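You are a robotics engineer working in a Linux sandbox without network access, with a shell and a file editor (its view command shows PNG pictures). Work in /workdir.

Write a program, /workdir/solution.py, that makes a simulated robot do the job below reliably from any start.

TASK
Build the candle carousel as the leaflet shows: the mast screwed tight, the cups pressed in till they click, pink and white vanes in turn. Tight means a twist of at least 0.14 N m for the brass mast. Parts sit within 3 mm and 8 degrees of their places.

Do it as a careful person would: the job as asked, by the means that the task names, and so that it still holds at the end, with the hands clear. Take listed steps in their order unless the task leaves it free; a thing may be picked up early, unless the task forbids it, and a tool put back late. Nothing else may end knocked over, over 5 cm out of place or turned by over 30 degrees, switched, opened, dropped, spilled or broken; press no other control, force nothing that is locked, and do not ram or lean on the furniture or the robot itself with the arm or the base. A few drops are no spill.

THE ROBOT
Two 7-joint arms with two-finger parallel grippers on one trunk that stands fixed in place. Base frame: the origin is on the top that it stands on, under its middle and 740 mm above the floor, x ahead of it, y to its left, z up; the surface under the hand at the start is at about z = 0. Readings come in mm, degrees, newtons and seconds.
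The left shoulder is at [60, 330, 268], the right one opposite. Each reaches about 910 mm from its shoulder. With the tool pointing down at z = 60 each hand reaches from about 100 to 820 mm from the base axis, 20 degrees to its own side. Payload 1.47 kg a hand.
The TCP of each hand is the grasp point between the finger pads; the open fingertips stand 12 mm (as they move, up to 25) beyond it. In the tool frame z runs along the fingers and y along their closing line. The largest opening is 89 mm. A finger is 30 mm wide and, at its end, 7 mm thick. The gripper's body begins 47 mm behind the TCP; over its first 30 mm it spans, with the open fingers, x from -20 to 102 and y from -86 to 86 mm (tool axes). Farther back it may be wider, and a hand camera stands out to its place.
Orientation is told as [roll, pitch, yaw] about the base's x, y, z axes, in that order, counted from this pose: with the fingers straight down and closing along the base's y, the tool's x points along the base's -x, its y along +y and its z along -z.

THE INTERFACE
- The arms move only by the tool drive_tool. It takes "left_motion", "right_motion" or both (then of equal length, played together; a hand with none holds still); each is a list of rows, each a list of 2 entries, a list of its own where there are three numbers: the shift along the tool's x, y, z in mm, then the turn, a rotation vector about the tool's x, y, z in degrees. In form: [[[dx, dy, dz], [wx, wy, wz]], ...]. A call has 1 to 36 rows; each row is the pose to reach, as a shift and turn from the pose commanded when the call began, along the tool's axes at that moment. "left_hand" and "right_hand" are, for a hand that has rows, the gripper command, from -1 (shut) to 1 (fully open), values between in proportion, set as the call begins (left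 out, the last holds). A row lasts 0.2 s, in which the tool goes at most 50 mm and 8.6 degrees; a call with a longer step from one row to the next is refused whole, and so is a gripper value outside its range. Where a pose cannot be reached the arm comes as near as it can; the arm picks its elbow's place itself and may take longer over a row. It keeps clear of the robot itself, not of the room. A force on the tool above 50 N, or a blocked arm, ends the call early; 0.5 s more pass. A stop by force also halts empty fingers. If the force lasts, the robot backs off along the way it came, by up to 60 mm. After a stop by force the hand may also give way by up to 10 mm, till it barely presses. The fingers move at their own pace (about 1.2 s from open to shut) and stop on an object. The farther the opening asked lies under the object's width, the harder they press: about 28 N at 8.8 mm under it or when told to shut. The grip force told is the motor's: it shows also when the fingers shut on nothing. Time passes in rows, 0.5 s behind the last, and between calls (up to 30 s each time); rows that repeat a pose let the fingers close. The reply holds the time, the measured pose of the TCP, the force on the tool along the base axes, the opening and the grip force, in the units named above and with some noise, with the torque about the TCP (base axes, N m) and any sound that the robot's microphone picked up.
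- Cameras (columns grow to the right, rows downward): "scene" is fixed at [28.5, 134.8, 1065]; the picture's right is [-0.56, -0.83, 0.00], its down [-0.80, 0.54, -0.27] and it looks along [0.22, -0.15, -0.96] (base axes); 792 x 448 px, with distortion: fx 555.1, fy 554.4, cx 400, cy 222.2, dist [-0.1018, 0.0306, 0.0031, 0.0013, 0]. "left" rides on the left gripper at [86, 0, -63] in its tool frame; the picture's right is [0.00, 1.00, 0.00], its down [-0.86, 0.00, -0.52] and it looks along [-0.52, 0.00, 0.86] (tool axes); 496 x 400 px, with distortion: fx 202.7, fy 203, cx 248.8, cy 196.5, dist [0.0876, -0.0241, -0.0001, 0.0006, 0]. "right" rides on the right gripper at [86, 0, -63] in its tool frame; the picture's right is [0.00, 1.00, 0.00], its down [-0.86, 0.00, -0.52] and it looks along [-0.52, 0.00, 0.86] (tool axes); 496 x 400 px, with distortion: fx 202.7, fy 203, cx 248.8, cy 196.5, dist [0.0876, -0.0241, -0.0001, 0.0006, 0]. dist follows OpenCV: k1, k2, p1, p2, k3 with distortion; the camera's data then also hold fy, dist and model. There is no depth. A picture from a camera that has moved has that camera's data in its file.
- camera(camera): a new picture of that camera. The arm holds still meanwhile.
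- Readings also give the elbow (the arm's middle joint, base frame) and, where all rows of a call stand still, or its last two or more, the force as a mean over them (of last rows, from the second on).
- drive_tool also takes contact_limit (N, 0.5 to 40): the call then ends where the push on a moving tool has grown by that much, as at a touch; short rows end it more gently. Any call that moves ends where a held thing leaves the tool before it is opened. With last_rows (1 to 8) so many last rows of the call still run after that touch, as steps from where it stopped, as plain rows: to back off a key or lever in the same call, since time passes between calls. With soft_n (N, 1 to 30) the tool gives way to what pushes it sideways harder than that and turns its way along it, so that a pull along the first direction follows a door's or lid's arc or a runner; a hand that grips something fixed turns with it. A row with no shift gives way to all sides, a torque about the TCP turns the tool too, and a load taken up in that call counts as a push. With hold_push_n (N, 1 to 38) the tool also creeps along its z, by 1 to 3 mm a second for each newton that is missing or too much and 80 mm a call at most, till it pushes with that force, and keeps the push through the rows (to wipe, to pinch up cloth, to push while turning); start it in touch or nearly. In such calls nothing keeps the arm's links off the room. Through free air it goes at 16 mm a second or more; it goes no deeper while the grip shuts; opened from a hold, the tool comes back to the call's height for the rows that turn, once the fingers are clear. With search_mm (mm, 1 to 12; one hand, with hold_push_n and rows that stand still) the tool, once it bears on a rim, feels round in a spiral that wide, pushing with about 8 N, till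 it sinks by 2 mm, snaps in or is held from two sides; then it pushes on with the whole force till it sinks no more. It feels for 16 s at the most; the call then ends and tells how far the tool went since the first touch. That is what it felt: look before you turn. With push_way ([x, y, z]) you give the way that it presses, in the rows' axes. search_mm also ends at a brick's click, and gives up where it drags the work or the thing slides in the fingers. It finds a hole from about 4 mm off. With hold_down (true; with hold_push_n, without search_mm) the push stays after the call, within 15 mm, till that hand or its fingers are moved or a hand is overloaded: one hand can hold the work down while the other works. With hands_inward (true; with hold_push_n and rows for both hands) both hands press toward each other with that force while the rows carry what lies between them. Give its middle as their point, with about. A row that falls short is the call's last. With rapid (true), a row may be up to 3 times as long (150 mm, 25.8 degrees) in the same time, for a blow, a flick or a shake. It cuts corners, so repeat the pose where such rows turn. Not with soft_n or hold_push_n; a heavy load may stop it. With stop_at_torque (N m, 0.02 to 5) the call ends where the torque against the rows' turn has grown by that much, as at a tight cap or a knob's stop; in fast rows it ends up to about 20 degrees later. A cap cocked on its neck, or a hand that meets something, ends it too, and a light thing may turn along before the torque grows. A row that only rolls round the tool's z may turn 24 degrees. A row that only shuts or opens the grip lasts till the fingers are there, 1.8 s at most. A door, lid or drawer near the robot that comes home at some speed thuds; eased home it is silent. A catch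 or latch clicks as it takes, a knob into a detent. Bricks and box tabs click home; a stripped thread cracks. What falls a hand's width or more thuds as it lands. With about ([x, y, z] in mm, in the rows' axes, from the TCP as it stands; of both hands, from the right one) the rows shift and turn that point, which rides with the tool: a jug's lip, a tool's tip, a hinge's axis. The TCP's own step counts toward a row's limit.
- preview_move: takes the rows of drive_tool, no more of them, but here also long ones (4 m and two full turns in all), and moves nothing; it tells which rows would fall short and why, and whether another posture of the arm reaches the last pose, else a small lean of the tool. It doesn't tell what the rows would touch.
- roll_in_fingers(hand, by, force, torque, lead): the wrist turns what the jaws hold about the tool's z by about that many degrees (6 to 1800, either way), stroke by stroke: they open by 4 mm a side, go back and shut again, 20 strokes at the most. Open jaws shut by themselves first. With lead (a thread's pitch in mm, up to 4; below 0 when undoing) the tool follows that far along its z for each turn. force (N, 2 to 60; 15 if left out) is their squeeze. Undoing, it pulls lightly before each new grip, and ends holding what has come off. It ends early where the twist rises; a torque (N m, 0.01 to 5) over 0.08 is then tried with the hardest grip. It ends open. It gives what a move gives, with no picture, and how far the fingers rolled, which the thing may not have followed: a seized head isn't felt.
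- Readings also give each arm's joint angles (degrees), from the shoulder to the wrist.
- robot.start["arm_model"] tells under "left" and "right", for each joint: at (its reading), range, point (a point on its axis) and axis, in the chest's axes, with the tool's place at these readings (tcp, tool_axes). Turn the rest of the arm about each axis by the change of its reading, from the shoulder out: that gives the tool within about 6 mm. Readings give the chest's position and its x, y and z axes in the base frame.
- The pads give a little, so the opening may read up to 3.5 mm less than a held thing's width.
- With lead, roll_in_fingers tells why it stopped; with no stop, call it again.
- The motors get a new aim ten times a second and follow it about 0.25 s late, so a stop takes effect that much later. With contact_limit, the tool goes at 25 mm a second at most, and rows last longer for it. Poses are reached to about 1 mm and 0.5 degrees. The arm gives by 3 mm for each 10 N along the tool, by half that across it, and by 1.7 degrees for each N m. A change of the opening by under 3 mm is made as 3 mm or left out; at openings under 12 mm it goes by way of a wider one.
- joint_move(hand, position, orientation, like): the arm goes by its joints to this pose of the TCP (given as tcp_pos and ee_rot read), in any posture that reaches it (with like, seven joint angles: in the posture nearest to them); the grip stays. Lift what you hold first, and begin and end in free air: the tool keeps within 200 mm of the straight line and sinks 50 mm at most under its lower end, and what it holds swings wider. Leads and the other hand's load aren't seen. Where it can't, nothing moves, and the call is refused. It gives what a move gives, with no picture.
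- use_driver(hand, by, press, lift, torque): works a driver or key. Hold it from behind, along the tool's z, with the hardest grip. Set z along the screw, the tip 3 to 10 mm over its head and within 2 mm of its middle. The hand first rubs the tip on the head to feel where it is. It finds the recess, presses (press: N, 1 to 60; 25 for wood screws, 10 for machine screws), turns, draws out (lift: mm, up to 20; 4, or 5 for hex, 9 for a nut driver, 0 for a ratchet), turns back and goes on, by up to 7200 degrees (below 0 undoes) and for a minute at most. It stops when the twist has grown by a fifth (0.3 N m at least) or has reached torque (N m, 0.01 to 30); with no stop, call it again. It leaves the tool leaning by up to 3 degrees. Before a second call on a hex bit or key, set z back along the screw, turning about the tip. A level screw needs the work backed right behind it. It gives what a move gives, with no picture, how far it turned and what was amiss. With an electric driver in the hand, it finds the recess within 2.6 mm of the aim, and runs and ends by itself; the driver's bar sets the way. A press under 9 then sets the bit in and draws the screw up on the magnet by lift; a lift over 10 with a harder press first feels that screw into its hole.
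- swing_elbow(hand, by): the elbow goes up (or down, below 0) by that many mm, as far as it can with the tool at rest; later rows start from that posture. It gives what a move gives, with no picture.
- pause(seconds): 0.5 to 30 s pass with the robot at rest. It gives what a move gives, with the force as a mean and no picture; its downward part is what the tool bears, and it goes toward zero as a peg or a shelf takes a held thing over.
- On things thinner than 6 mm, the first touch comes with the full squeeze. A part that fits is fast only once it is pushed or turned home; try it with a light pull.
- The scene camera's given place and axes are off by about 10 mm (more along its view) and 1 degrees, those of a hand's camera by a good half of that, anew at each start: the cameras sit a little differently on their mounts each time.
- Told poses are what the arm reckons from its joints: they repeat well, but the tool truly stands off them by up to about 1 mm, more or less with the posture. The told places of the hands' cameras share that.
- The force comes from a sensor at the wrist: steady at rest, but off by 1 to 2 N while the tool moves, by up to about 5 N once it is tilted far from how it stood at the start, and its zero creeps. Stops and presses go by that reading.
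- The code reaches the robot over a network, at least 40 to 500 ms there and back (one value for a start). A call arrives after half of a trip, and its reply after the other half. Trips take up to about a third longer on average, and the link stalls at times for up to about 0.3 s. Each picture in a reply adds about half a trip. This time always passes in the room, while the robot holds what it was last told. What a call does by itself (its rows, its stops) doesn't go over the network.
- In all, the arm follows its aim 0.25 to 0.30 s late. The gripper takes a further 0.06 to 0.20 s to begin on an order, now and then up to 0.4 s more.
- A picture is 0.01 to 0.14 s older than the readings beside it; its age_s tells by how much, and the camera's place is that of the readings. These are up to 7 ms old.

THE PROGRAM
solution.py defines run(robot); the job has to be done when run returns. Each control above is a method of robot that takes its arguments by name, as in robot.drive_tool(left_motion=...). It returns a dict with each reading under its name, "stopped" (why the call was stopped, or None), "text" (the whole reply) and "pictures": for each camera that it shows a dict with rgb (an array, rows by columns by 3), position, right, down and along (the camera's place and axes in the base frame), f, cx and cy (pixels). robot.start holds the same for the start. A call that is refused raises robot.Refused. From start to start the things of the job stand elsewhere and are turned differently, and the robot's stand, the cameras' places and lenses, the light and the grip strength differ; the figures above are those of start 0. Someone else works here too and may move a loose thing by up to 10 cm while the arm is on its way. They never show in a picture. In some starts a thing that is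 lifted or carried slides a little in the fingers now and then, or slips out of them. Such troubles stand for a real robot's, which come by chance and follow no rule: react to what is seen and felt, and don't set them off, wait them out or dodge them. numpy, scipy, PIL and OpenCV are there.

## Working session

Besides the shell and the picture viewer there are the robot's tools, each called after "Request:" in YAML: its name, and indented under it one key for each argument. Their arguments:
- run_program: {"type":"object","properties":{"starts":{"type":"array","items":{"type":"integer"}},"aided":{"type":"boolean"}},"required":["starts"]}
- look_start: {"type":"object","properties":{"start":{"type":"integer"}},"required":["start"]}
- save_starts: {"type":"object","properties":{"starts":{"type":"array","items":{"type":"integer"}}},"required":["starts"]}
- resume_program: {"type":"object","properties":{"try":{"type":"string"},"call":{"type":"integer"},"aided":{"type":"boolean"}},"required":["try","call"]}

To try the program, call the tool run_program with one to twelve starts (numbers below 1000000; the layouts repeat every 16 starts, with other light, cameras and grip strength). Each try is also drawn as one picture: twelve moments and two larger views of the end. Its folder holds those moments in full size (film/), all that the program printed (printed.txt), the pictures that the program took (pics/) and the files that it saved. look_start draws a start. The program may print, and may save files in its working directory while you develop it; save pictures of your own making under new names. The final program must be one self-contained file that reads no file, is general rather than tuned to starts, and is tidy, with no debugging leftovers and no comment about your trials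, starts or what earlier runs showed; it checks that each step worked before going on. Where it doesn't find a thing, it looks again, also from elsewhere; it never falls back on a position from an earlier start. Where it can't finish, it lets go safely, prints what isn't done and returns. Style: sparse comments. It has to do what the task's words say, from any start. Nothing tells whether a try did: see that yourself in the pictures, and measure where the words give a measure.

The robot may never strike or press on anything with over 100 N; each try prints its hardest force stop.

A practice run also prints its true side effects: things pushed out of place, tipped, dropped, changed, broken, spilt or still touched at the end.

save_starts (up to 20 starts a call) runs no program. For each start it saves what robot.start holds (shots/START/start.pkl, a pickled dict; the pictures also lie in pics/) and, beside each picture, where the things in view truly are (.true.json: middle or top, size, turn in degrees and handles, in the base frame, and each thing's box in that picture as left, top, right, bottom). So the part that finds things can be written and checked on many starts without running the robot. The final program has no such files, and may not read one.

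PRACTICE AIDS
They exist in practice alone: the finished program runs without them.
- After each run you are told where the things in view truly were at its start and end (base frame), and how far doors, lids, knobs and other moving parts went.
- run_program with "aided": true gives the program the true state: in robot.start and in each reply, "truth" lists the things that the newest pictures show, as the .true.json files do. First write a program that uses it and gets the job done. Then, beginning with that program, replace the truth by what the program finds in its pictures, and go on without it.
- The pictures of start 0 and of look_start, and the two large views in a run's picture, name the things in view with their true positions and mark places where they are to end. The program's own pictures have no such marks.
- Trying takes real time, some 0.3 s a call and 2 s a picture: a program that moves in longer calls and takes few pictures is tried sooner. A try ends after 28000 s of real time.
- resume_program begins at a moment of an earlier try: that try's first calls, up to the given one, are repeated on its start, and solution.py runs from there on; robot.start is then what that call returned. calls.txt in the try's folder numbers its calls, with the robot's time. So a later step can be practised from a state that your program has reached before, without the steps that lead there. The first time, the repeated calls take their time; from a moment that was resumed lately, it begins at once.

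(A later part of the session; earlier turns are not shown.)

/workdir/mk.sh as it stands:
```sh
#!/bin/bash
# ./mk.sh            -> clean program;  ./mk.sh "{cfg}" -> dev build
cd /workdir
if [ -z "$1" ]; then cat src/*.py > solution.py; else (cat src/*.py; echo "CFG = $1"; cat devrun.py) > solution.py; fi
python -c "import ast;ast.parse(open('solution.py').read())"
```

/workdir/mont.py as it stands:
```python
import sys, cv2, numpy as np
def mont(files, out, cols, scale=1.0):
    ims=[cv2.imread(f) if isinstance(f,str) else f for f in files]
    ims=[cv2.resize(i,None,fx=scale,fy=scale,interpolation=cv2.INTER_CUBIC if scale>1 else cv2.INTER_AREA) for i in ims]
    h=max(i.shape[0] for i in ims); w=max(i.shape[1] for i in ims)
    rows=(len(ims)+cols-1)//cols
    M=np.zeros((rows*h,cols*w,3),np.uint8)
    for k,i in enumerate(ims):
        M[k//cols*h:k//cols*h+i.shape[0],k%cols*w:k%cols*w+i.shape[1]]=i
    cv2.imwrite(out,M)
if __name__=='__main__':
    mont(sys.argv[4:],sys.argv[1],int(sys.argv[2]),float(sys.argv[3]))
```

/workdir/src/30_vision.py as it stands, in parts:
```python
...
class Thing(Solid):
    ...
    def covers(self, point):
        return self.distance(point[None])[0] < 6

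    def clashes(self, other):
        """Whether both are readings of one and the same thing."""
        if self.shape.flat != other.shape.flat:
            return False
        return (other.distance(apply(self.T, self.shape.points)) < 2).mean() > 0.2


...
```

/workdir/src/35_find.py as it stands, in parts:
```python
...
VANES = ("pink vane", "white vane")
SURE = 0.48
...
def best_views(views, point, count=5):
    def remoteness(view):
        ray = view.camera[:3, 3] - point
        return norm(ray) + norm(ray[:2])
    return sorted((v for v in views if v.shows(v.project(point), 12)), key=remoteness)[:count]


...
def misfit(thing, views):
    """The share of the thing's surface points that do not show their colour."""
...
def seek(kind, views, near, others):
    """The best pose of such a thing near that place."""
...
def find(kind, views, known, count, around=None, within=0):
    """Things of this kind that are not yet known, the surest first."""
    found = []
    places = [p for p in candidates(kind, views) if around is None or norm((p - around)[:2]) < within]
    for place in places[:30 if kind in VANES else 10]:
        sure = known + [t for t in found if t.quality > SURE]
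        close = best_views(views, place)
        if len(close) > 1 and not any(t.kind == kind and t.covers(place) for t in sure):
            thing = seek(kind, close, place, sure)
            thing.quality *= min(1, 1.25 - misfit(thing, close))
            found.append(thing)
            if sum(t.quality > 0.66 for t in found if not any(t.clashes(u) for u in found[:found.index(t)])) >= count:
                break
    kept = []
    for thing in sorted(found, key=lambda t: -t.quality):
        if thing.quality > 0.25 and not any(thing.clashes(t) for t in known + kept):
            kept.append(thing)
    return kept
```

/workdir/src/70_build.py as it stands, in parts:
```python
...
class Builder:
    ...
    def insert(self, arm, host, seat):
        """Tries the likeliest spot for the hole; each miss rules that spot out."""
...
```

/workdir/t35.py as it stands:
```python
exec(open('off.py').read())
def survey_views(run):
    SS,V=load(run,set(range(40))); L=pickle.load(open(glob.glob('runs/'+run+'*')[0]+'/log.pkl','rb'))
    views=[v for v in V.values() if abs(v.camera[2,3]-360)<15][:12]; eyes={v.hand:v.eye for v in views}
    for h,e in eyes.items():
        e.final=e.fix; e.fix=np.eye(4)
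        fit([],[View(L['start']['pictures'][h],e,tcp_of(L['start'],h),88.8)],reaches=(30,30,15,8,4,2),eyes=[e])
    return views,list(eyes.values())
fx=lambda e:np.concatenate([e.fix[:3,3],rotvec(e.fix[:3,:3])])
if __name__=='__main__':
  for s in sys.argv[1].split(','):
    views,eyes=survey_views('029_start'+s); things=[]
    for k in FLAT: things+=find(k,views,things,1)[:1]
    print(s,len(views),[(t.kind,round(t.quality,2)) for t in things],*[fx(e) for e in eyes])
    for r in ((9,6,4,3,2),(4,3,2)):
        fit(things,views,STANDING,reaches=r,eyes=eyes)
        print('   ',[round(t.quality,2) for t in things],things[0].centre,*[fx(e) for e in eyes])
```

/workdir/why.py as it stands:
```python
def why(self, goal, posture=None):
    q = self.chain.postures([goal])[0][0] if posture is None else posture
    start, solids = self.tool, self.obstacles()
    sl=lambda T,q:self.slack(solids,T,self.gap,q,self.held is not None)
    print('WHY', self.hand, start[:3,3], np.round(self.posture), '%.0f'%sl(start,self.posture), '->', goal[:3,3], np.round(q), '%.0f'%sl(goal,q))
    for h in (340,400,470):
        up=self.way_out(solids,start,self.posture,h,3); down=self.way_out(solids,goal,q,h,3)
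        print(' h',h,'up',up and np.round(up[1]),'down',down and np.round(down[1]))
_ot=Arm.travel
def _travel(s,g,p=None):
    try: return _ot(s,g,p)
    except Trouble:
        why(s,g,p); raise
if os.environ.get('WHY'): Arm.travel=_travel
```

```bash
cd /workdir && cat src/50_arm.py src/40_room.py
```

```text
# ---------------------------------------------------------------- moving

OPEN = 88.8
STILL = [[0, 0, 0], [0, 0, 0]]
LINK_RADII = (58, 58, 58, 64, 54, 52, 52, 52, 62, 46)
HEIGHTS = (0, 140, 200, 270, 340, 400, 470, 540)
Choice = collections.namedtuple("Choice", "cost tool grasp goal arm posture", defaults=(None,) * 4)


class Trouble(Exception):
    """A step did not work out."""


class Refusal(Trouble):
    """The robot did not take an order."""


class Link:
    """The robot, and its newest readings."""

    def __init__(self, robot):
        self.robot, self.now = robot, robot.start

    def call(self, name, **options):
        try:
            reply = getattr(self.robot, name)(**options)
        except self.robot.Refused as refusal:
            raise Refusal(f"{name} was refused: {refusal}") from refusal
        if "left_tcp_pos" in reply:
            self.now = reply
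        return reply


class Arm:
    def __init__(self, link, room, hand):
        self.link, self.room, self.hand = link, room, hand
        self.side = 1 if hand == "left" else -1
        self.chain, self.eye = Chain(link.now, hand), Eye()
        self.column = Solid(Shape([turned([(64, 0), (64, 190)], sides=12), turned([(78, 190), (78, 330)], sides=12)]), pose(self.chain.shoulder * [1, 1, 0]))
        self.aim, self.opening, self.partner, self.parked = self.tool, OPEN, None, False
        self.held, self.grasp, self.grip = None, None, None
        view = View(link.now["pictures"][hand], self.eye, self.tool, self.gap)
        fit([], [view], reaches=(30, 30, 15, 8, 4, 2), eyes=[self.eye])
        self.mount = inv(self.tool) @ view.camera
        self.body = hand_body(self.mount)
        self.cloud = functools.lru_cache(maxsize=None)(self.make_cloud)
        self.berth = pose([330, self.side * 650, 420], tool_down(self.side * 190))
        self.home = self.chain.postures([pose([390, self.side * 230, 420], tool_down(180))])[0][0]
        self.resting = self.solids(self.berth, OPEN, self.chain.postures([self.berth])[0][0], 20)

    @property
    def tool(self):
        return tcp_of(self.link.now, self.hand)

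    @property
    def posture(self):
        return np.array(self.link.now[self.hand + "_joint angles"], float)

    @property
    def gap(self):
        return self.link.now[self.hand + "_finger_gap"]

    @property
    def meant(self):
        """The pose last aimed at, unless the tool has left it."""
        distance, angle = apart(self.aim, self.tool)
        return self.aim if distance < 3 and angle < 2 else self.tool

    @property
    def commanded(self):
        """An estimate of the pose from which the robot counts the next rows."""
        return blend(self.meant, self.tool, 0.5)

    def look(self):
        return View(self.link.call("camera", camera=self.hand)["pictures"][self.hand], self.eye, self.tool, self.gap)

    # ---- keeping clear

    def make_cloud(self, gap):
        """Points on the hand, and how much room each needs."""
        parts = [shape.points for shape in fingers(gap) + (self.body,)]
        return np.concatenate(parts), np.repeat([1.0, 3.0, 5.0], [len(p) for p in parts])

    def joints(self, q):
        """Centres of the balls that stand for the links."""
        T, places, axes = (a[0] for a in self.chain.forward(q))
        forearm = axes[4] * np.dot(axes[4], places[3] - places[4])
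        return np.array([places[0] + s * (places[2] - places[0]) for s in (0.4, 0.7, 1)] + [places[3]]
                        + [places[4] + s * forearm for s in (0.9, 0.67, 0.45, 0.22, 0)] + [apply(T, [0, 0, -235])])

    def hand_solids(self, T, gap):
        return [Solid(shape, T) for shape in fingers(round(gap)) + (self.body,)]

    def solids(self, T, gap, q, extra=0):
        links = [Solid(ball(r + extra), pose(c)) for r, c in zip(LINK_RADII, self.joints(q))]
        return self.hand_solids(T, gap) + [self.column] + links

    def obstacles(self, skip=(), partner=None):
        other = self.partner
        things = [t for t in self.room.things if t is not self.held and t not in skip]
        if partner is None:
            partner = other.solids(other.tool, other.gap, other.posture, 20 * other.parked)
        return things + self.room.trunk + partner

    def scenery(self, skip=()):
        """What is in the way once the other arm is parked."""
        return self.obstacles(skip, self.partner.resting)

    def slack(self, solids, T, gap, q=None, laden=False):
        """The least room that the hand, the links and the load have to spare."""
        pts, need = self.cloud(round(gap))
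        spare = [self.room.clearance(solids + [self.column], apply(T, pts), 20) - need]
        if laden:
            spare.append(self.room.clearance(solids, apply(T @ inv(self.grip), self.held.shape.points), 16))
        if q is not None:
            spare.append(self.room.clearance(solids, self.joints(q), 88) - LINK_RADII)
        return min(s.min() for s in spare)

    def least_slack(self, solids, poses, gap):
        least = math.inf
        for T in poses:
            least = min(least, self.slack(solids, T, gap))
            if least < 0:
                break
        return least

    def passable(self, solids, poses, postures, margin, ends=(0, -1)):
        """Whether a way keeps a fair margin, apart from near these ends."""
        def spare(k):
            return self.slack(solids, poses[k], self.gap, postures[k], self.held is not None)
        steps = np.diff(np.array(poses), axis=0)
        run = np.cumsum(np.append(0, np.linalg.norm(steps[:, :3] * [80, 80, 80, 1], axis=(1, 2))))
        need = np.min([np.full(len(run), margin)] + [spare(k) + 0.05 * np.abs(run - run[k]) for k in ends], 0) - 1.5
        return all(spare(k) > need[k] for k in np.argsort(np.arange(len(poses)) % 4, kind="stable"))

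    def reachable(self, choices, onward, solids):
        """The choices that the arm reaches and can leave again by onward, the cheapest first."""
        def crowding(T):
            return 5 * ramp(norm((T[:3, 3] - self.partner.chain.shoulder)[:2]), 300, 130)
        found = [c._replace(cost=c.cost + crowding(c.tool) + self.chain.strain(q)[0], arm=self, posture=q)
                 for c, postures in zip(choices, self.chain.postures([c.tool for c in choices])) for q in postures[:2]]
        if found:
            before = np.array([c.posture for c in found])
            after, ok = self.chain.refine(np.array([onward(c.tool) for c in found]), before, steps=14, relax=0.1)
            ok &= (np.abs(after - before).max(1) < 50) & (np.minimum(self.chain.margin(before), self.chain.margin(after)) > 5)
            found = sorted(itertools.compress(found, ok), key=lambda c: c.cost)
        return (c for c in found if (self.room.clearance(solids, self.joints(c.posture), 88) > LINK_RADII).all())

    # ---- driving

    def act(self, name, **options):
        """Makes a call and checks that the load is still in the fingers."""
        self.parked = False
        reply = self.link.call(name, **options)
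        if self.held is not None:
            self.held.T = self.tool @ inv(self.grip)
            if self.gap < 0.6 * self.grasp.width - 0.2:
                lost, self.held = self.held, None
                self.room.things.remove(lost)
                self.room.stale = True
                raise Trouble(f"the {lost.kind} left the fingers")
        return reply

    def drive(self, rows, gap=None, **options):
        if gap is not None:
            options[self.hand + "_hand"] = float(np.clip(2 * gap / OPEN - 1, -1, 1))
        return self.act("drive_tool", **{self.hand + "_motion": rows}, **options)

    def move(self, goal, step=35, again=True, **options):
        """Goes there in a straight line; tells whether a touch ended the move."""
        poses = line(self.commanded, goal, step, min(7, step))
        for first in range(0, len(poses), 35):
            part, origin = poses[first:first + 35], self.commanded
            rows = [inv(origin) @ T for T in part + part[-1:]]
            self.aim = part[-1]
            stopped = self.drive([[T[:3, 3].tolist(), rotvec(T[:3, :3]).tolist()] for T in rows], **options)["stopped"]
            if stopped:
                self.aim = self.tool
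                if "contact_limit" in options and "as was asked" in stopped:
                    return True
                raise Trouble(f"the {self.hand} arm was stopped: {stopped}")
        if np.dot(apart(self.tool, goal), [1, 1.5]) < 6:
            return False
        if not again or apart(self.tool, goal)[0] > 15:
            raise Trouble(f"the {self.hand} arm fell short")
        self.aim = self.tool
        return self.move(goal, step, False, **options)

    def shift(self, d, step=35, **options):
        return self.move(shifted(self.meant, d), step, **options)

    def set_gap(self, gap):
        self.opening = gap
        if abs(gap - self.gap) > 2.5:
            self.drive([STILL] * 2, gap)

    def press(self, force, rows=6):
        reply = self.drive([STILL] * rows, hold_push_n=force, push_way=(-self.tool[2, :3]).tolist())
        self.aim = self.tool
        return reply

    def ease(self):
        """Takes the push off the tool."""
        for _ in range(3):
            push = self.link.now[self.hand + "_wrist_force"][2]
            if push > 5:
                self.drive([[(0.3 * push * self.tool[2, :3]).tolist(), [0, 0, 0]]] * 3)
        self.aim = self.tool

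    def swing(self, posture):
        """Goes there by the joints, in short legs that keep to the arc."""
        span = np.abs(posture - self.posture).max()
        self.aim = self.chain.forward(posture)[0][0]
        angles = Rotation.from_matrix(self.aim[:3, :3] @ DOWN).as_euler("xyz", degrees=True)
        if span < 55:
            try:
                self.act("joint_move", hand=self.hand, position=self.aim[:3, 3].tolist(), orientation=angles.tolist(), like=posture.tolist())
                return
            except Refusal:
                if span < 20:
                    raise
        for leg in np.linspace(self.posture, posture, max(int(span / 45) + 2, 3))[1:]:
            self.swing(leg)

    def trace(self, corners, q):
        """Poses and postures along straight lines, or None where the arm cannot follow."""
        poses = corners[:1] + [T for a, b in zip(corners, corners[1:]) for T in line(a, b, 14, 5)]
        postures = self.chain.follow(q, poses)
        if postures is not None and self.chain.margin(postures).min() > min(self.chain.margin(q), 6) - 1:
            return poses, postures
        return None

    def climb(self, T, height):
        """The corners of a way up from that pose that ends within easy reach."""
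        out = (T[:3, 3] - 200 * T[:3, 2] - self.chain.shoulder) * [1, 1, 0]
        pull = (np.clip(norm(out), 230, 560) - norm(out)) * unit(out) * (height > 200)
        if norm(pull) < 10:
            return [T, raised(T, height)]
        return [T, raised(T, min(height, 170)), shifted(raised(T, height), pull)]

    def way_out(self, solids, T, q, height=340, margin=6):
        """Corners and last posture of a free way up, with a step aside if need be."""
        start = bearing([400, self.side * 150, 0] - T[:3, 3])
        asides = [size * heading(start + turn) + lift * EZ
                  for size, lift in ((45, 30), (100, 110)) for turn in (0, 60, -60, 120, -120, 180)]
        for aside in [np.zeros(3)] + asides:
            corners = [T] + self.climb(shifted(T, aside), height)
            way = self.trace(corners, q)
            if way and self.passable(solids, *way, margin, [0]):
                return corners, way[1][-1]
        return None

    def can_leave(self, T, q):
        return self.way_out(self.scenery(), T, q) is not None

    def travel(self, goal, posture=None):
        """Goes there through free air: straight, over the top, or else by the joints."""
        posture = self.chain.postures([goal])[0][:1] if posture is None else [posture]
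        solids, lowest = self.obstacles(), min(self.tool[2, 3], goal[2, 3], 365)
        for q, margin, height in itertools.product(posture, (9, 3), [h for h in HEIGHTS if not 0 < h < lowest + 15]):
            rise, fall = self.climb(self.tool, height), self.climb(goal, height)
            halfway = self.chain.forward((self.posture + q) / 2)[0][0]
            halfway[:3, 3] = (rise[-1] + fall[-1])[:3, 3] / 2
            corners = rise + [halfway] * int(abs(q - self.posture)[6] > 100) + fall[::-1]
            way = self.trace(corners, self.posture)
            if way and np.abs(way[1][-1] - q).max() < 50 and self.passable(solids, *way, margin):
                return self.glide(corners)
            up = height > 330 and self.way_out(solids, self.tool, self.posture, height, margin)
            down = up and self.way_out(solids, goal, q, height, margin)
            stops = down and self.detour(solids, up[1], down[1], margin)
            if stops:
                self.glide(up[0])
                with contextlib.suppress(Refusal):
                    for stop in stops:
                        self.swing(stop)
                    return self.glide(down[0][::-1])
        raise Trouble(f"the {self.hand} arm finds no free way")

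    def detour(self, solids, first, last, margin):
        """Postures that lead from the first to the last, by way of open space if need be."""
        ways = [[last]]
        for k in (6, 4):
            before, after = np.append(self.home[:k], first[k:]), np.append(self.home[:k], last[k:])
            ways += [[after, last], [before, last], [before, after, last]]
        for stray in np.random.default_rng(1).normal(size=(12, 7)) * [25, 12, 10, 20, 25, 25, 25]:
            ways.append([np.clip((self.home + last) / 2 + stray, self.chain.low + 10, self.chain.high - 10), last])
        for stops in ways:
            arc = np.concatenate([np.linspace(a, b, 24) for a, b in zip([first] + stops, stops)])
            swept = list(self.chain.forward(arc)[0])
            if all(self.passable(solids, [shifted(T, -sag * EZ) for T in swept], arc, margin) for sag in (0, 40)):
                return stops
        return None

    def glide(self, corners):
        for corner in corners:
            if np.dot(apart(self.tool, corner), [1, 1.5]) > 2.5:
                self.move(corner, 40 if self.held is None else 30)

    def steer(self, goal, way, steps=2):
        """Comes in along that way in short steps, each of which takes out half of the error."""
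        for k in range(steps, -1, -1):
            self.move(shifted(goal, -2.2 * k * way), 12)

    def withdraw(self, distance, step):
        self.move(backed(self.meant, distance), step)

    def get_clear(self):
        """Draws empty fingers back, or lifts the load, till there is room around them."""
        for _ in range(6):
            if self.slack(self.obstacles(), self.tool, self.gap, laden=self.held is not None) > 11:
                break
            if self.held is None:
                self.set_gap(max(self.gap, self.opening))
            self.shift(30 * (EZ if self.held else -self.tool[:3, 2]), 5, contact_limit=12)

    def park(self):
        if not self.parked:
            self.travel(self.berth)
            self.parked = True

    # ---- looking

    def lookouts(self, turn):
        """Tool poses for pictures of this arm's half of the table; each turn gives others."""
        lanes = np.array([630, 420, 210] if self.side > 0 else [-420, -210, 0]) + (0, -90, 70)[turn % 3]
        for x, yaw, ys in ((480, 180, lanes), (250, 70, lanes[::-1])):
            for y in ys:
                R = tool_down(self.side * (yaw + (0, 50, 25)[turn % 3]) + (y - self.side * 330) / 8, 15)
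                yield pose([x, y, 360] - R @ self.mount[:3, 3], R)

    def inspect(self, point, count=2, distance=190):
        """Pictures of that place from a few sides."""
        self.partner.park()
        solids, views, taken = self.obstacles(), [], []
        choices = []
        for far, pitch, yaw in itertools.product((0, 55, 130), (0, -22), range(0, 360, 30)):
            T = pose(point, tool_down(yaw, pitch)) @ pose(-self.mount[:3, 3] - (distance + far) * self.mount[:3, 2])
            if self.slack(solids, T, self.gap, laden=self.held is not None) > 10:
                choices.append(Choice(far / 25 - pitch / 11, T))
        choices = list(self.reachable(choices, lambda T: shifted(T, 60 * EZ), solids))
        for _ in range(count + 3):
            choices = [c for c in choices if all(apart(c.tool, T)[1] > 55 for T in taken)]
            if choices and len(views) < count:
                choice = min(choices, key=lambda c: c.cost + np.abs(c.posture - self.posture).max() / 60)
                taken.append(choice.tool)
                if self.can_leave(choice.tool, choice.posture):
                    with contextlib.suppress(Trouble):
                        self.travel(choice.tool, choice.posture)
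                        views.append(self.look())
        return views


# ---------------------------------------------------------------- the room

def cell_of(pts):
    return np.clip(np.round((pts[:, :2] - GRID[0, 0, :2]) / CELL).astype(int), 0, np.array(GRID.shape[:2]) - 1)


def clearance(solids, pts, reach):
    out = np.full(len(pts), reach, float)
    low, high = pts.min(0) - reach, pts.max(0) + reach
    for solid in solids:
        centre, radius = solid.centre, solid.shape.radius
        if (centre > low - radius).all() and (centre < high + radius).all():
            near = np.flatnonzero(((pts - centre) ** 2).sum(1) < (radius + reach) ** 2)
            if len(near):
                out[near] = np.minimum(out[near], solid.distance(pts[near], reach))
    return out


class Room:
    """The things that are known, and a height map of all else on the table."""

    SPREADS = np.array([0, 4, 8, 12, 20, 32, 48, 64, 88], np.float32)

    def __init__(self):
        self.things, self.stale = [], True
        self.trunk = [Solid(Shape([turned([(38, 0), (38, 900)], sides=12), turned([(62, 0), (62, 20)], sides=12)]), pose())]
        self.tops = np.zeros(GRID.shape[:2] + self.SPREADS.shape, np.float32)
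        self.mat = np.zeros(GRID.shape[:2], bool)

    def of_kind(self, *kinds):
        return [t for t in self.things if t.kind in kinds]

    def loose(self, *kinds):
        return [t for t in self.of_kind(*kinds) if t.host is None]

    def carried_by(self, host):
        return [u for t in self.things if t.host is host for u in [t] + self.carried_by(t)]

    def move(self, thing, T):
        change = T @ inv(thing.T)
        for t in [thing] + self.carried_by(thing):
            t.T = change @ t.T

    def clearance(self, solids, pts, reach):
        above = np.minimum(pts[:, 2:] - self.tops[tuple(cell_of(pts).T)], self.SPREADS).max(1)
        return np.minimum(above, clearance(solids, pts, reach))

    def map_clutter(self, views, posts):
        """Space is free where some view looks through it onto the mat, the base or a tray."""
        def votes(masks, pts):
            pixels = [v.project(pts) for v in views]
            return sum(v.shows(uv) * sample(mask, uv).astype(int) for v, mask, uv in zip(views, masks, pixels))

        free = [cv2.morphologyEx((v.score("mat") > 110).astype(np.uint8), cv2.MORPH_OPEN, np.ones((3, 3))) for v in views]
        mat = cv2.morphologyEx((votes(free, GRID) > 1).astype(np.uint8), cv2.MORPH_OPEN, disc(16))
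        self.mat = mat > 0
        if mat.any():
            cv2.fillConvexPoly(mat, cv2.convexHull(cv2.findNonZero(mat)), 1)
        for view, mask in zip(views, free):
            for thing in self.of_kind(*FLAT):
                mask |= cv2.dilate(view.draw(thing.shape.pieces, thing.T), np.ones((7, 7)))
        solid = (votes(free, GRID) == 0) & (np.maximum.accumulate(cv2.erode(mat, disc(8)), 0) > 0) & (GRID[..., 0] > 20)
        for post in posts:
            solid &= np.linalg.norm((GRID - post)[..., :2], axis=2) > 85
        known = np.zeros(solid.shape, np.uint8)
        for thing in self.of_kind(*ROUND, *VANES):
            cv2.fillConvexPoly(known, cv2.convexHull(cell_of(apply(thing.T, thing.shape.points))[:, ::-1].astype(np.int32)), 1)
        solid = cv2.morphologyEx(solid.astype(np.uint8) & (1 - cv2.dilate(known, disc(9))), cv2.MORPH_OPEN, disc(5)) > 0
        # What no view can rule out is taken to rise steeply away from the robot.
        depth = np.cumsum(solid, 0)
        limit = np.minimum(45 + 1.6 * CELL * (depth - np.maximum.accumulate(depth * ~solid, 0)), 260)
        heights = np.zeros(solid.shape, np.float32)
        for z in np.concatenate([np.arange(0, 60, 6), np.arange(60, 260, 14)]):
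            cells = np.argwhere(solid & (limit > z))
            if len(cells):
                i, j = np.resize(cells, (len(cells) // 1000 + 1, 1000, 2)).transpose(2, 0, 1)
                hidden = votes(free, GRID[i, j] + z * EZ) == 0
                heights[i[hidden], j[hidden]] = z + (6 if z < 60 else 14)
        self.tops = np.stack([cv2.dilate(heights, disc(r)) for r in self.SPREADS], -1)
```

```bash
cd /workdir && sed -n 95,178p src/20_shapes.py; cat tr.sh; cat mock.py
```

```text
def slab(length, width, height, corner, colour):
    outline = [(sx * (length / 2 - corner + corner * math.cos(a)), sy * (width / 2 - corner + corner * math.sin(a)))
               for sx in (-1, 1) for sy in (-1, 1) for a in (0, 0.52, 1.05, 1.57)]
    return Piece([(x, y, z) for x, y in outline for z in (0, height)], colour)


TRAY_TOP, BASE_TOP, HOLE_RADIUS, BOSS_TOP, MAST_TOP = 12.0, 22.0, 58.0, 30.0, 160.0
CUP_SHOULDER, CUP_FLOOR, CUP_TOP = 10.5, 14.0, 26.0
HUB_BORE, HUB_FACE, SLOT_RADIUS, PEG_LENGTH = 24.0, 42.0, 30.0, 14.0
BLADE = pose([0, 0, 14.0], rot(EX, 30))
BLADE_EDGE = [(6, 3.8), (44, 16.0), (51, 15.9), (57, 15.2), (62, 12.4), (65.7, 6.0)]


def vane(colour):
    """Origin under the block, the peg toward -z and the blade toward +x."""
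    blade = apply(BLADE, [(u, s * v, w) for u, v in BLADE_EDGE for s in (-1, 1) for w in (-1, 1)])
    return Shape([box((-6, 6), (-6, 6), (0, 22), colour), box((-4, 4), (-1.8, 1.8), (-PEG_LENGTH, 0), colour),
                  Piece(blade, colour)], spacing=3)


def pads():
    """The fully open fingers as the hand's own camera sees them."""
    faces = [(14.1, 44.4, 10.2), (15, 47.8, 12.3), (15, 52.3, 12.3)]
    corners = [(s * u, y, z) for x, y, tip in faces for u, z in ((x, -40), (x, tip - 2), (x - 2, tip)) for s in (-1, 1)]
    return Shape([Piece(np.array(corners) * [1, s, 1], "black") for s in (-1, 1)])


SLOT = np.array([(SLOT_RADIUS + x, y, HUB_FACE) for x, y in ((-4.8, -2.8), (4.8, -2.8), (4.8, 2.8), (-4.8, 2.8))])
SHAPES = {
    "base": Shape([turned([(79.5, 2), (79.5, 20.3), (78, BASE_TOP)], "wood", sides=72), turned([(3, BASE_TOP), (3, 33)], sides=8)],
                  [ring(5.35, BASE_TOP, HOLE_RADIUS * heading(a)) for a in (0, 90, 180, 270)], 90, 12),
    "mast": Shape([turned([(12, 0), (12, BOSS_TOP)], "brass"), turned([(4, BOSS_TOP), (4, 128)], "brass", sides=16),
                   turned([(3.5, 128), (3, MAST_TOP - 4), (0.5, MAST_TOP)], sides=12)], period=0),
    "deck": Shape([turned([(28.7, 0), (28.7, 12)], "green", sides=48)]
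                  + [turned([(7.2, 25), (6.1, 29), (3.2, 32.3)], "red", 19.1 * heading(a), 16) for a in (0, 120, 240)],
                  [ring(4.35, 12)], 120),
    "cup": Shape([turned([(4.7, 0), (4.7, CUP_SHOULDER)], "brass", sides=16),
                  turned([(8, CUP_SHOULDER), (14.6, 11.5), (14.6, 12.5)], "brass", sides=32),
                  turned([(9.7, 12.5), (9.7, CUP_TOP)], "gilt")], [ring(7.95, CUP_TOP)], 0, 3),
    "candle": Shape([turned([(6.5, 0), (6.5, 65), (2, 73)], "red"), turned([(1, 73), (1, 81)], sides=4)], period=0),
    "hub": Shape([turned([(39.8, 25.5), (39.8, HUB_FACE)], "wood", sides=60), turned([(8, 0), (8, 25.5)]),
                  turned([(8, HUB_FACE), (8, 61), (6.5, 65), (3, 67.5)], "wood")],
                 [SLOT @ rot(EZ, a).T for a in range(0, 360, 60)], 60, 5),
    "pink vane": vane("pink"),
    "white vane": vane("white"),
    "candle tray": Shape([slab(255.4, 183, TRAY_TOP, 8, "walnut")], period=180, spacing=20),
    "vane tray": Shape([slab(271.3, 211.4, TRAY_TOP, 8, "walnut"), turned([(14, 12), (14, 30)], "wood", (-85.5, -3.3), 12)]
                       + [box((-13.7, 122), (y - 8.5, y + 8.5), (12, 28), "wood") for y in (90.3, -16.4)], spacing=20),
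    "pads": pads(),
}


def finger_swing(gap):
    return math.asin((gap / 2 - 8.9) / 55)


def finger_tip(gap):
    """How far the fingertips stand beyond the TCP."""
    return 55 * math.cos(finger_swing(gap)) - 30


@functools.lru_cache(maxsize=None)
def fingers(gap):
    inner, tip, swing = gap / 2, finger_tip(gap), finger_swing(gap)
    bulge = [(35 + r * math.sin(swing + a), -91 + r * math.cos(swing + a)) for r, a in ((61, 0.25), (55, 0.52), (28, 0.9))]
    pieces, links = [], []
    for s in (-1, 1):
        pieces += [box((-15.3, 15.3), (s * inner, s * (inner + 7.7)), (tip - 41, tip)),
                   box((-8.5, 8.5), (s * (inner + 7.7), s * (inner + 14)), (tip - 41, tip - 8))]
        root = [(inner + 1, tip - 41), (inner + 15, tip - 39), (12, -76), (35, -85)]
        links += [Piece([(x, s * y, z) for y, z in root for x in (-15, 15)]),
                  Piece([(x, s * y, z) for y, z in root[1:] + bulge for x in (-7, 7)])]
    return Shape(pieces, spacing=3.5), Shape(links, spacing=9)


def hand_body(camera):
    """Palm, wrist and camera in the tool frame; camera is that camera's pose there."""
    sections = ((22, 50, -46), (31, 52, -80), (38, 47, -145))
    palm = [(a * x * u, b * y * v, z) for x, y, z in sections for u, v in ((1, 0.5), (0.7, 1)) for a in (-1, 1) for b in (-1, 1)]
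    eye = apply(camera, list(itertools.product((-15, 15), (-15, 15), (-32, 2))))
    strut = [p + d for p in (apply(camera, [0, 0, -18]), np.array([34.0, 0, -119])) for d in itertools.product((-6, 6), repeat=3)]
    return Shape([Piece(palm), turned([(39, -145), (39, -200)], sides=12), box((-57, -28), (-17, 17), (-116, -78)),
                  box((-11, 11), (-56, 56), (-173, -150)), Piece(eye), Piece(strut)], spacing=9)
#!/bin/bash
# ./tr.sh RUN s|a|e from to [width] : s = summary, e = events only, a = all calls (between call numbers)
f=$(ls -d runs/$1*| head -1)/trace.txt
awk -v a=${3:-0} -v b=${4:-99999} '/^# /{n=$2} n>=a&&n<=b{ if ($0 ~ /^# /) print; else print n": "$0}' $f | 
case $2 in
 s) grep -v "^#" | grep -v "best_pick\|>> recover\|found";;
 e) grep "TROUBLE\|>> take\|>> pass\|>> lay\|>> survey\|False\|Trace\|Error\|found" | sed -E 's/@\[[^]]*\]//; s/ q\[.*//; s/grasp\(//; s/ z\[.*\]\)//';;
 a) grep -v " cam \|best_pick" | sed -E 's/ drive / /; s/\((left|right) hand\)//; s/TOUCH.*/TOUCH/';;
esac | sed -E 's/  +/ /g; s/\[ /[/g; s/ \]/]/g' | cut -c1-${5:-150}
exec(open('off.py').read())
CFG={}
exec(open('devrun.py').read())
class Fake:
    def behind(self,*a): return self
class Mock:
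    class Refused(Exception): pass
    def __init__(s,start,now):
        s.start=start; s.now={**start,**now}; s.ch={h:Chain(start,h) for h in HANDS}; s.width=24; s.t=0; s.swings=0
    def put(s,h,T,q):
        n=dict(s.now); n[h+'_tcp_pos']=T[:3,3].tolist(); n[h+'_ee_rot']=Rotation.from_matrix(T[:3,:3]@DOWN).as_euler('xyz',degrees=True).tolist(); n[h+'_joint angles']=list(q); n['stopped']=None; n['text']='snap stopped'; s.now=n
    def drive_tool(s,**k):
        h='left' if 'left_motion' in k else 'right'; A=tcp_of(s.now,h); q=np.array(s.now[h+'_joint angles'])
        rows=k[h+'_motion']; assert len(rows)<=36
        if 'stop_at_torque' in k: s.put(h,A,q); s.now['stopped']='torque grew'; return s.now
        if 'contact_limit' in k and k['contact_limit']==3 and rows[-1][0][2]>0 and 0: pass
        P=[A@nudge(np.concatenate(r)) for r in rows]
        for a,b in zip([A]+P,P): d,w=apart(a,b); assert d<=50 and w<=8.6,(d,w)
        Q=s.ch[h].follow(q,[T for a,b in zip([A]+P,P) for T in line(a,b,14,5)])
        if Q is None: print('MOCK cannot follow',h,q.round(),P[-1][:3,3]); s.put(h,A,q); return s.now
        s.put(h,P[-1],Q[-1]); s.t+=len(rows)*.2+1
        if h+'_hand' in k: s.now[h+'_finger_gap']=s.width if k[h+'_hand']==-1 else (k[h+'_hand']+1)*44.4
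        return s.now
    def joint_move(s,hand,position,orientation,like):
        s.swings+=1; s.put(hand,pose(position,Rotation.from_euler('xyz',orientation,degrees=True).as_matrix()@DOWN),like); return s.now
    def roll_in_fingers(s,**k): return s.now
def mocked(run,key='end'):
    L=pickle.load(open(run+'/log.pkl','rb')); SS=pickle.load(open(run+'/states.pkl','rb'))
    if key=='first': key=min(k for k in SS if k!='end' and SS[k]['things'])
    S=SS[key]; m=Mock(L['start'],S['now']); b=Builder(m); b.link.now=m.now; restore(b,S)
    for a in b.arms: a.aim=a.tool
    return m,b
exec(open('why.py').read())
if __name__=='__main__' and len(sys.argv)>1:
    runs=[glob.glob('runs/'+r+'*')[0] for r in sys.argv[1].split(',')]
    MB=[mocked(r,'first') for r in runs]
    Arm.look=lambda s:Fake(); Builder.track=lambda *a:True; Builder.study_grip=lambda *a:None; Builder.verify=lambda *a:None
    misfit=lambda *a:0; fit=lambda *a,**k:None
    oc=Builder.close
    def close(s,arm,thing,g): s.link.robot.width=g.width; oc(s,arm,thing,g); s.link.robot.width=24
    Builder.close=close
    out=[]
    ot=Builder.take
    def take(s,t,p,v): out.append('%s:%s%g/t%.0f/c%.0f'%(t.kind[:3],p.arm.hand[0].upper(),p.grasp.width,angle_between(p.tool[:3,2],-EZ),p.cost)); ot(s,t,p,v)
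    Builder.take=take
    op=Builder.pass_over
    def po(s,g,p,sec): out[-1]+='>%g'%sec.width; return op(s,g,p,sec)
    Builder.pass_over=po
    opu=Builder.put
    def pu(s,a,c):
        if a.held.kind in VANES: out[-1]+='(%s)'%('hub' if a.grip[0,0]<0 else 'out')
        opu(s,a,c)
    Builder.put=pu
    for r,(m,b) in zip(runs,MB):
        out.clear(); t0=time.time()
        try:
            while b.steps_left(): b.steps_left()[0][1]()
        except Trouble as e:
            out.append('TROUBLE %s [%s]'%(e,'>'.join(f.name for f in traceback.extract_tb(e.__traceback__)[1:])))
        print(r[5:],'%.0fs sw%d'%(time.time()-t0,m.swings),' '.join(out),flush=True)
```

```bash
cd /workdir && python - <<'E'
import re
p='src/35_find.py'; s=open(p).read()
old=s[s.index('    for place in places[:30 if kind in VANES else 10]:'):s.index('    kept = []')]
new='''    places = places[:30 if kind in VANES else 10]
    while places and sum(t.quality > 0.66 and not any(t.clashes(u) for u in found[:k]) for k, t in enumerate(found)) < count:
        place, sure = places.pop(0), known + [t for t in found if t.quality > SURE]
        close = best_views(views, place)
        if len(close) > 1 and not any(t.kind == kind and t.covers(place) for t in sure):
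            thing = seek(kind, close, place, sure)
            thing.quality *= min(1, 1.25 - misfit(thing, close))
            found.append(thing)
            if thing.quality > SURE and not thing.covers(place) and not any(thing.clashes(t) for t in sure):
                places.insert(0, place)
'''
s=s.replace(old,new); open(p,'w').write(s)
E
./mk.sh "{}"; cat t36.py; cat off.py | head -30; sed -n '/^class Thing/,/^class [A-Z]/p' src/*.py | head -50
```

```text
exec(open('t35.py').read().split("if __name__")[0])
class A: pass
for s in sys.argv[1].split(','):
    views,eyes=survey_views(s); b=A(); b.arms=[A(),A()]
    for a,e in zip(b.arms,eyes): a.eye=e
    Builder.calibrate(b,views); things=[]; out=''
    for kind,count in COUNTS.items():
        F=find(kind,views,things,count); sure=[t for t in F[:count] if t.quality>SURE+.08]; things+=sure
        if len(sure)<count: out+=' MISS %s %s'%(kind,[(t.centre.round().tolist(),round(float(t.quality),2)) for t in F[len(sure):]])
    print(s,out,flush=True)
import glob as _g
for _f in sorted(_g.glob('/workdir/src/*.py')): exec(compile(open(_f).read(),_f,'exec'))
import pickle,time,glob,sys,json
from mont import mont
np.set_printoptions(suppress=True,precision=2,linewidth=170)
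def load(run, calls=None):
    """views by call number"""
    run=glob.glob('/workdir/runs/'+run+'*')[0]
    L=pickle.load(open(run+'/log.pkl','rb')); SS=pickle.load(open(run+'/states.pkl','rb')); now=L['start']; out={}
    eyes={h:Eye() for h in HANDS}
    for h,k in zip(HANDS,SS['end']['arms']): eyes[h].fix,eyes[h].cast=k[:2]
    files=iter([x for x in sorted(glob.glob(run+'/pics/*.png'),key=lambda x:int(x.split('/')[-1].split('_')[0])) if 'scene' not in x and '/000_' not in x])
    first=L.get('first',0)
    for k,(n,kw,r) in enumerate(L['log'],first+1):
        if 'left_tcp_pos' in r: now=r
        if n=='camera':
            h=kw['camera']; f=next(files)
            if calls is None or k in calls:
                v=View({**r['pictures'][h],'rgb':cv2.imread(f)[...,::-1]},eyes[h],tcp_of(now,h),now[h+'_finger_gap']); v.hand=h; v.now=now; v.call=k; v.truth=r.get('truth'); out[k]=v
    return SS,out
def things_of(S):
    T=[Thing(k[0],k[1]) for k in S['things']]
    for t, k in zip(T, S['things']): t.quality, t.host, t.seat = k[2], None if k[3] is None else T[k[3]], k[4]
    return T
def overlay(v,things,zoom=1,crop=None,edges=True,gain=1.2):
    im=(255*(v.rgb[...,::-1]/255.)**(1/gain)).astype(np.uint8)
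    o=np.zeros(2)
    if crop is not None:
        c=v.project(crop[0]); r=crop[1]; o=np.clip(np.round(c-r),0,v.size-2*r).astype(int); im=im[o[1]:o[1]+2*r,o[0]:o[0]+2*r]
    im=cv2.resize(im,None,fx=zoom,fy=zoom,interpolation=cv2.INTER_CUBIC)
class Thing(Solid):
    def __init__(self, kind, T):
        super().__init__(SHAPES[kind], T)
        self.kind, self.quality, self.host, self.seat = kind, 0.0, None, None

    def covers(self, point):
        return self.distance(point[None])[0] < 6

    def clashes(self, other):
        """Whether both are readings of one and the same thing."""
        if self.shape.flat != other.shape.flat:
            return False
        return (other.distance(apply(self.T, self.shape.points)) < 2).mean() > 0.2


FIXED = 1e-4
FREE = (30, 30, 30, 25, 25, 25)
UPRIGHT = (30, 30, 30, FIXED, FIXED, 25)
STANDING = (30, 30, FIXED, FIXED, FIXED, 25)
HANGING = (30, 30, FIXED, 0.5, 0.5, 25)


def fit(things, views, loose=FREE, axes=np.eye(3), reaches=(7, 4, 2.5, 2), eyes=()):
    """Moves the things, and the mounts of these eyes, till their outlines lie on the edges seen.

    loose tells how far each may move along and about the given axes (mm and degrees).
    """
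    count = 6 * (len(things) + len(eyes))
    stiffness = np.concatenate([np.resize(loose, 6 * len(things)), np.tile([6, 6, 12, 0.7, 0.7, 0.7], len(eyes))]) ** -2.0
    moved = np.zeros(count)
    for reach in reaches:
        edges = [(k, v, find_edges(v, t.shape, t.T, reach)) for k, t in enumerate(things) for v in views]
        edges += [(None, v, pad_edges(v, reach)) for v in views if v.eye in eyes and v.gap > 88]
        for _ in range(3):
            H, g = np.diag(stiffness), stiffness * moved
            for k, view, (pts, normals, hit, trust, _) in edges:
                if not len(pts):
                    continue
                world, camera = apply(view.tool if k is None else things[k].T, pts), view.camera
                flat, depth = view.flatten(world)
                miss = ((view.pixels(flat) - hit) * normals).sum(1)
                pull = np.column_stack([normals, -(normals * flat).sum(1)]) * (view.focal[0] / depth)[:, None]
                J = np.zeros((len(pts), count))
                if k is not None:
                    outer, up = pull @ camera[:3, :3].T, things[k].T[:3, 2]
                    spin = np.radians(np.cross(world - things[k].centre, outer))
                    if things[k].shape.period <= 90:  # only its marks tell how a round thing is turned
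                        spin -= np.outer((spin @ up) * (trust == 1), up)
                    J[:, 6 * k:6 * k + 6] = np.hstack([outer @ axes, spin @ axes])
                if view.eye in eyes:
```

```bash
cd /workdir && timeout 560 python t36.py 029_start6,032_start14,032_start15 2>&1 | cut -c1-400
```

```text
029_start6 
032_start14  MISS white vane [([273.0, -528.0, 38.0], 0.4), ([280.0, -517.0, 48.0], 0.39), ([288.0, -697.0, 34.0], 0.35), ([560.0, 91.0, 16.0], 0.35), ([352.0, -236.0, 39.0], 0.35), ([557.0, -101.0, 21.0], 0.34), ([366.0, -616.0, 48.0], 0.33), ([556.0, -166.0, 24.0], 0.33), ([408.0, -690.0, 32.0], 0.32), ([444.0, -525.0, 44.0], 0.29), ([565.0, 184.0, 16.0], 0.25), ([354.0, -547.0, 25.0], 0.25)]
032_start15  MISS white vane [([16.0, 38.0, 37.0], 0.52), ([271.0, -533.0, 21.0], 0.36), ([405.0, -140.0, 48.0], 0.34), ([539.0, 261.0, 39.0], 0.32), ([539.0, -50.0, 17.0], 0.3), ([648.0, -537.0, 11.0], 0.3), ([551.0, -528.0, 36.0], 0.29), ([537.0, 129.0, 38.0], 0.27), ([440.0, -507.0, 43.0], 0.26), ([355.0, -426.0, 35.0], 0.25)]
```

Request:
run_program:
  starts: [0,1]
  aided: true

```text
start 0: the program ran to its end; ended at 981 s after 442 calls; force stops 0; side effects: none; picture: runs/033_start0/film.png
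truly, at the start (base frame, mm): carousel base middle [322.0, 78.0, 17.0], turned -104.0 degrees; toadstool deck middle [377.0, 364.0, 28.0], turned -92.0 degrees; red chime candle middle [276.0, 389.0, 39.0], turned -92.0 degrees; red chime candle middle [274.0, 349.0, 39.0], turned -92.0 degrees; red chime candle middle [273.0, 309.0, 39.0], turned -92.0 degrees; red chime candle middle [272.0, 269.0, 39.0], turned -92.0 degrees; rotor hub middle [229.0, -141.0, 46.0], turned -90.0 degrees; pink vane middle [429.0, -81.0, 31.0], turned -90.0 degrees; white vane middle [146.0, -131.0, 8.0], turned 101.0 degrees; pink vane middle [180.0, -35.0, 17.0], turned -72.0 degrees; white vane middle [263.0, -276.0, 15.0], turned -69.0 degrees; pink vane middle [317.0, -192.0, 24.0], turned 138.0 degrees; white vane middle [485.0, -201.0, 8.0], turned -138.0 degrees; brass mast middle [380.0, 276.0, 92.0], turned -92.0 degrees; brass candle cup middle [100.0, 198.0, 13.0], turned -85.0 degrees; brass candle cup middle [142.0, 436.0, 13.0], turned 97.0 degrees
truly, at the end (base frame, mm): carousel base middle [322.0, 79.0, 17.0], turned 161.0 degrees; toadstool deck middle [322.0, 78.0, 68.0], turned -168.0 degrees; red chime candle middle [276.0, 389.0, 39.0], turned -92.0 degrees; red chime candle middle [274.0, 349.0, 39.0], turned -92.0 degrees; red chime candle middle [273.0, 309.0, 39.0], turned -92.0 degrees; red chime candle middle [272.0, 269.0, 39.0], turned -92.0 degrees; rotor hub middle [229.0, -141.0, 46.0], turned -90.0 degrees; pink vane middle [429.0, -81.0, 31.0], turned -90.0 degrees; white vane middle [146.0, -131.0, 8.0], turned 101.0 degrees; pink vane middle [180.0, -35.0, 17.0], turned -72.0 degrees; white vane middle [263.0, -276.0, 15.0], turned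 -69.0 degrees; pink vane middle [317.0, -192.0, 24.0], turned 138.0 degrees; white vane middle [485.0, -201.0, 8.0], turned -138.0 degrees; brass mast middle [322.0, 79.0, 102.0], turned -138.0 degrees; brass candle cup middle [100.0, 198.0, 13.0], turned -85.0 degrees; brass candle cup middle [347.0, 26.0, 26.0], turned -5.0 degrees
Setback: the right arm fell short.
Setback: the right arm fell short.
Setback: the right arm fell short.
Setback: the right arm fell short.
Setback: the right arm fell short.
Setback: the right arm fell short.
Setback: the right arm fell short.
Setback: the right arm fell short.
Setback: the right arm fell short.
Setback: the right arm fell short.
Not done: mount a cup, mount a candle, mount a candle, mount a candle, mount a candle, mount a hub, mount a pink vane, mount a white vane, mount a pink vane, mount a white vane, mount a pink vane, mount a white vane.
calls 438 pics 73 cpu 115 left 12

start 1: the program ran to its end; ended at 1060 s after 483 calls; force stops 0; side effects: none; picture: runs/033_start1/film.png
truly, at the start (base frame, mm): carousel base middle [334.0, 61.0, 17.0], turned -88.0 degrees; toadstool deck middle [378.0, 304.0, 28.0], turned -90.0 degrees; red chime candle middle [276.0, 326.0, 39.0], turned -90.0 degrees; red chime candle middle [276.0, 286.0, 39.0], turned -90.0 degrees; red chime candle middle [276.0, 246.0, 39.0], turned -90.0 degrees; red chime candle middle [276.0, 206.0, 39.0], turned -90.0 degrees; rotor hub middle [89.0, -153.0, 34.0], turned 99.0 degrees; pink vane middle [351.0, -95.0, 19.0], turned 87.0 degrees; white vane middle [182.0, -63.0, 18.0], turned -75.0 degrees; pink vane middle [241.0, -229.0, 24.0], turned 60.0 degrees; white vane middle [178.0, 37.0, 8.0], turned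 11.0 degrees; pink vane middle [493.0, -254.0, 8.0], turned -130.0 degrees; white vane middle [327.0, -337.0, 11.0], turned -45.0 degrees; brass mast middle [384.0, 217.0, 92.0], turned -90.0 degrees; brass candle cup middle [220.0, 325.0, 16.0], turned -90.0 degrees; brass candle cup middle [454.0, 76.0, 13.0], turned -39.0 degrees
truly, at the end (base frame, mm): carousel base middle [335.0, 58.0, 17.0], turned -108.0 degrees; red chime candle middle [276.0, 326.0, 39.0], turned -90.0 degrees; red chime candle middle [276.0, 286.0, 39.0], turned -90.0 degrees; red chime candle middle [276.0, 246.0, 39.0], turned -90.0 degrees; rotor hub middle [89.0, -153.0, 34.0], turned 99.0 degrees; pink vane middle [351.0, -95.0, 19.0], turned 87.0 degrees; white vane middle [182.0, -63.0, 18.0], turned -75.0 degrees; pink vane middle [241.0, -229.0, 24.0], turned 60.0 degrees; white vane middle [178.0, 37.0, 8.0], turned 11.0 degrees; brass candle cup middle [283.0, 32.0, 26.0], turned -166.0 degrees; brass candle cup middle [137.0, 269.0, 13.0], turned -31.0 degrees; cup board middle [312.0, 266.0, 11.0], turned -90.0 degrees
Setback: the right arm fell short.
Setback: the fingers did not close on the cup.
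Setback: the left arm fell short.
Setback: the right arm fell short.
Setback: the right arm fell short.
Setback: the right arm fell short.
Setback: the right arm fell short.
Setback: the right arm fell short.
Setback: the right arm fell short.
Not done: mount a cup, mount a candle, mount a candle, mount a candle, mount a candle, mount a hub, mount a pink vane, mount a white vane, mount a pink vane, mount a white vane, mount a pink vane, mount a white vane.
calls 481 pics 90 cpu 115 left 12
```

```bash
cd /workdir; ./tr.sh 033_start0 e | head -40; grep -n "TROUBLE" runs/033_start0/trace.txt | head -3
```

```text
2: >> survey
39: found base:0.89 vane:0.72 cand:0.88 hub:0.89 mast:0.81 deck:0.56 cup:0.69 cup:0.68 cup:0.65 cup:0.65 cand:0.74 cand:0.69 cand:0.67 cand:0.67 pink:
45: >> take mast t0 y2 q0.80 choice(0.6 left w8 tilt0
103: >> take deck t0 y28 q0.71 choice(3.4 left w57.4 tilt41
140: >> take cup t0 y-16 q0.72 choice(9.3 left w19.4 tilt25
188: >> take cup t0 y-10 q0.79 choice(6.5 right w19.4 tilt0
202: !! TROUBLE in put the right arm fell short
203: !! TROUBLE in put the right arm fell short
204: !! TROUBLE in put the right arm fell short
204: >> lay_down right
209: >> survey
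255: found base:0.88 mast:0.83 deck:0.63 cup:0.76 vane:0.68 cand:0.80 hub:0.87 cup:0.71 cup:0.71 cup:0.68 cand:0.74 cand:0.71 cand:0.71 cand:0.68 pink
264: >> take cup t0 y-45 q0.79 choice(4.3 left w19.4 tilt0
315: >> take cup t0 y-20 q0.76 choice(4.5 left w19.4 tilt0
383: >> take cup t0 y-10 q0.79 choice(8.3 right w19.4 tilt0
394: !! TROUBLE in take the right arm fell short
411: >> take cup t0 y-12 q0.77 choice(8.3 right w19.4 tilt0
422: !! TROUBLE in take the right arm fell short
424: !! TROUBLE in step the right arm fell short
425: >> survey
426: !! TROUBLE in survey the right arm fell short
427: >> survey
428: !! TROUBLE in survey the right arm fell short
429: >> survey
430: !! TROUBLE in survey the right arm fell short
431: >> survey
432: !! TROUBLE in survey the right arm fell short
# 434 joint_move REFUSED it found no way there; nothing moved
# 434 joint_move REFUSED it found no way there; nothing moved
# 435 joint_move REFUSED it found no way there; nothing moved
# 435 joint_move REFUSED it found no way there; nothing moved
264:!! TROUBLE in put the right arm fell short
269:!! TROUBLE in put the right arm fell short
274:!! TROUBLE in put the right arm fell short
```

```bash
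cd /workdir && ./tr.sh 033_start1 e | head -40
```

```text
2: >> survey
36: found base:0.89 vane:0.76 cand:0.85 hub:0.89 mast:0.87 deck:0.59 cup:0.75 cup:0.69 cup:0.67 cup:0.67 cand:0.69 cand:0.68 cand:0.65 cand:0.62 pink:
40: >> take mast t0 y1 q0.84 choice(0.5 right w8 tilt0
99: >> take deck t0 y32 q0.59 choice(3.3 left w57.4 tilt41
183: >> take cup t0 y42 q0.61 choice(7.7 right w19.4 tilt0
# 191 joint_move REFUSED it found no way there; nothing moved
# 192 joint_move REFUSED it found no way there; nothing moved
195: !! TROUBLE in take the right arm fell short
207: >> take cup t0 y35 q0.80 choice(7.6 right w19.4 tilt0
254: >> take cup t0 y16 q0.84 choice(3.5 right w19.4 tilt0
303: >> take cup t0 y-38 q0.79 choice(5.6 right w19.4 tilt0
318: !! TROUBLE in take the fingers did not close on the cup
320: >> survey
362: found base:0.86 mast:0.85 deck:0.59 cup:0.88 cup:0.81 vane:0.78 cand:0.82 hub:0.90 cup:0.74 cup:0.73 cand:0.73 cand:0.71 cand:0.70 cand:0.70 pink
370: >> take cup t44 y102 q0.81 choice(9.3 left w19.4 tilt23
416: >> take cup t0 y-11 q0.74 choice(11.3 left w19.4 tilt48
424: !! TROUBLE in take the left arm fell short
425: >> survey
461: found base:0.88 mast:0.85 deck:0.59 cup:0.88 cup:0.81 cup:0.78 vane:0.81 cand:0.82 hub:0.91 cup:0.77 cand:0.73 cand:0.70 cand:0.70 cand:0.69 pink
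466: >> take cup t0 y-27 q0.73 choice(13.7 right w19.4 tilt25
474: !! TROUBLE in take the right arm fell short
475: >> survey
476: !! TROUBLE in survey the right arm fell short
476: >> survey
477: !! TROUBLE in survey the right arm fell short
477: >> survey
478: !! TROUBLE in survey the right arm fell short
478: >> survey
479: !! TROUBLE in survey the right arm fell short
479: >> survey
480: !! TROUBLE in survey the right arm fell short
```

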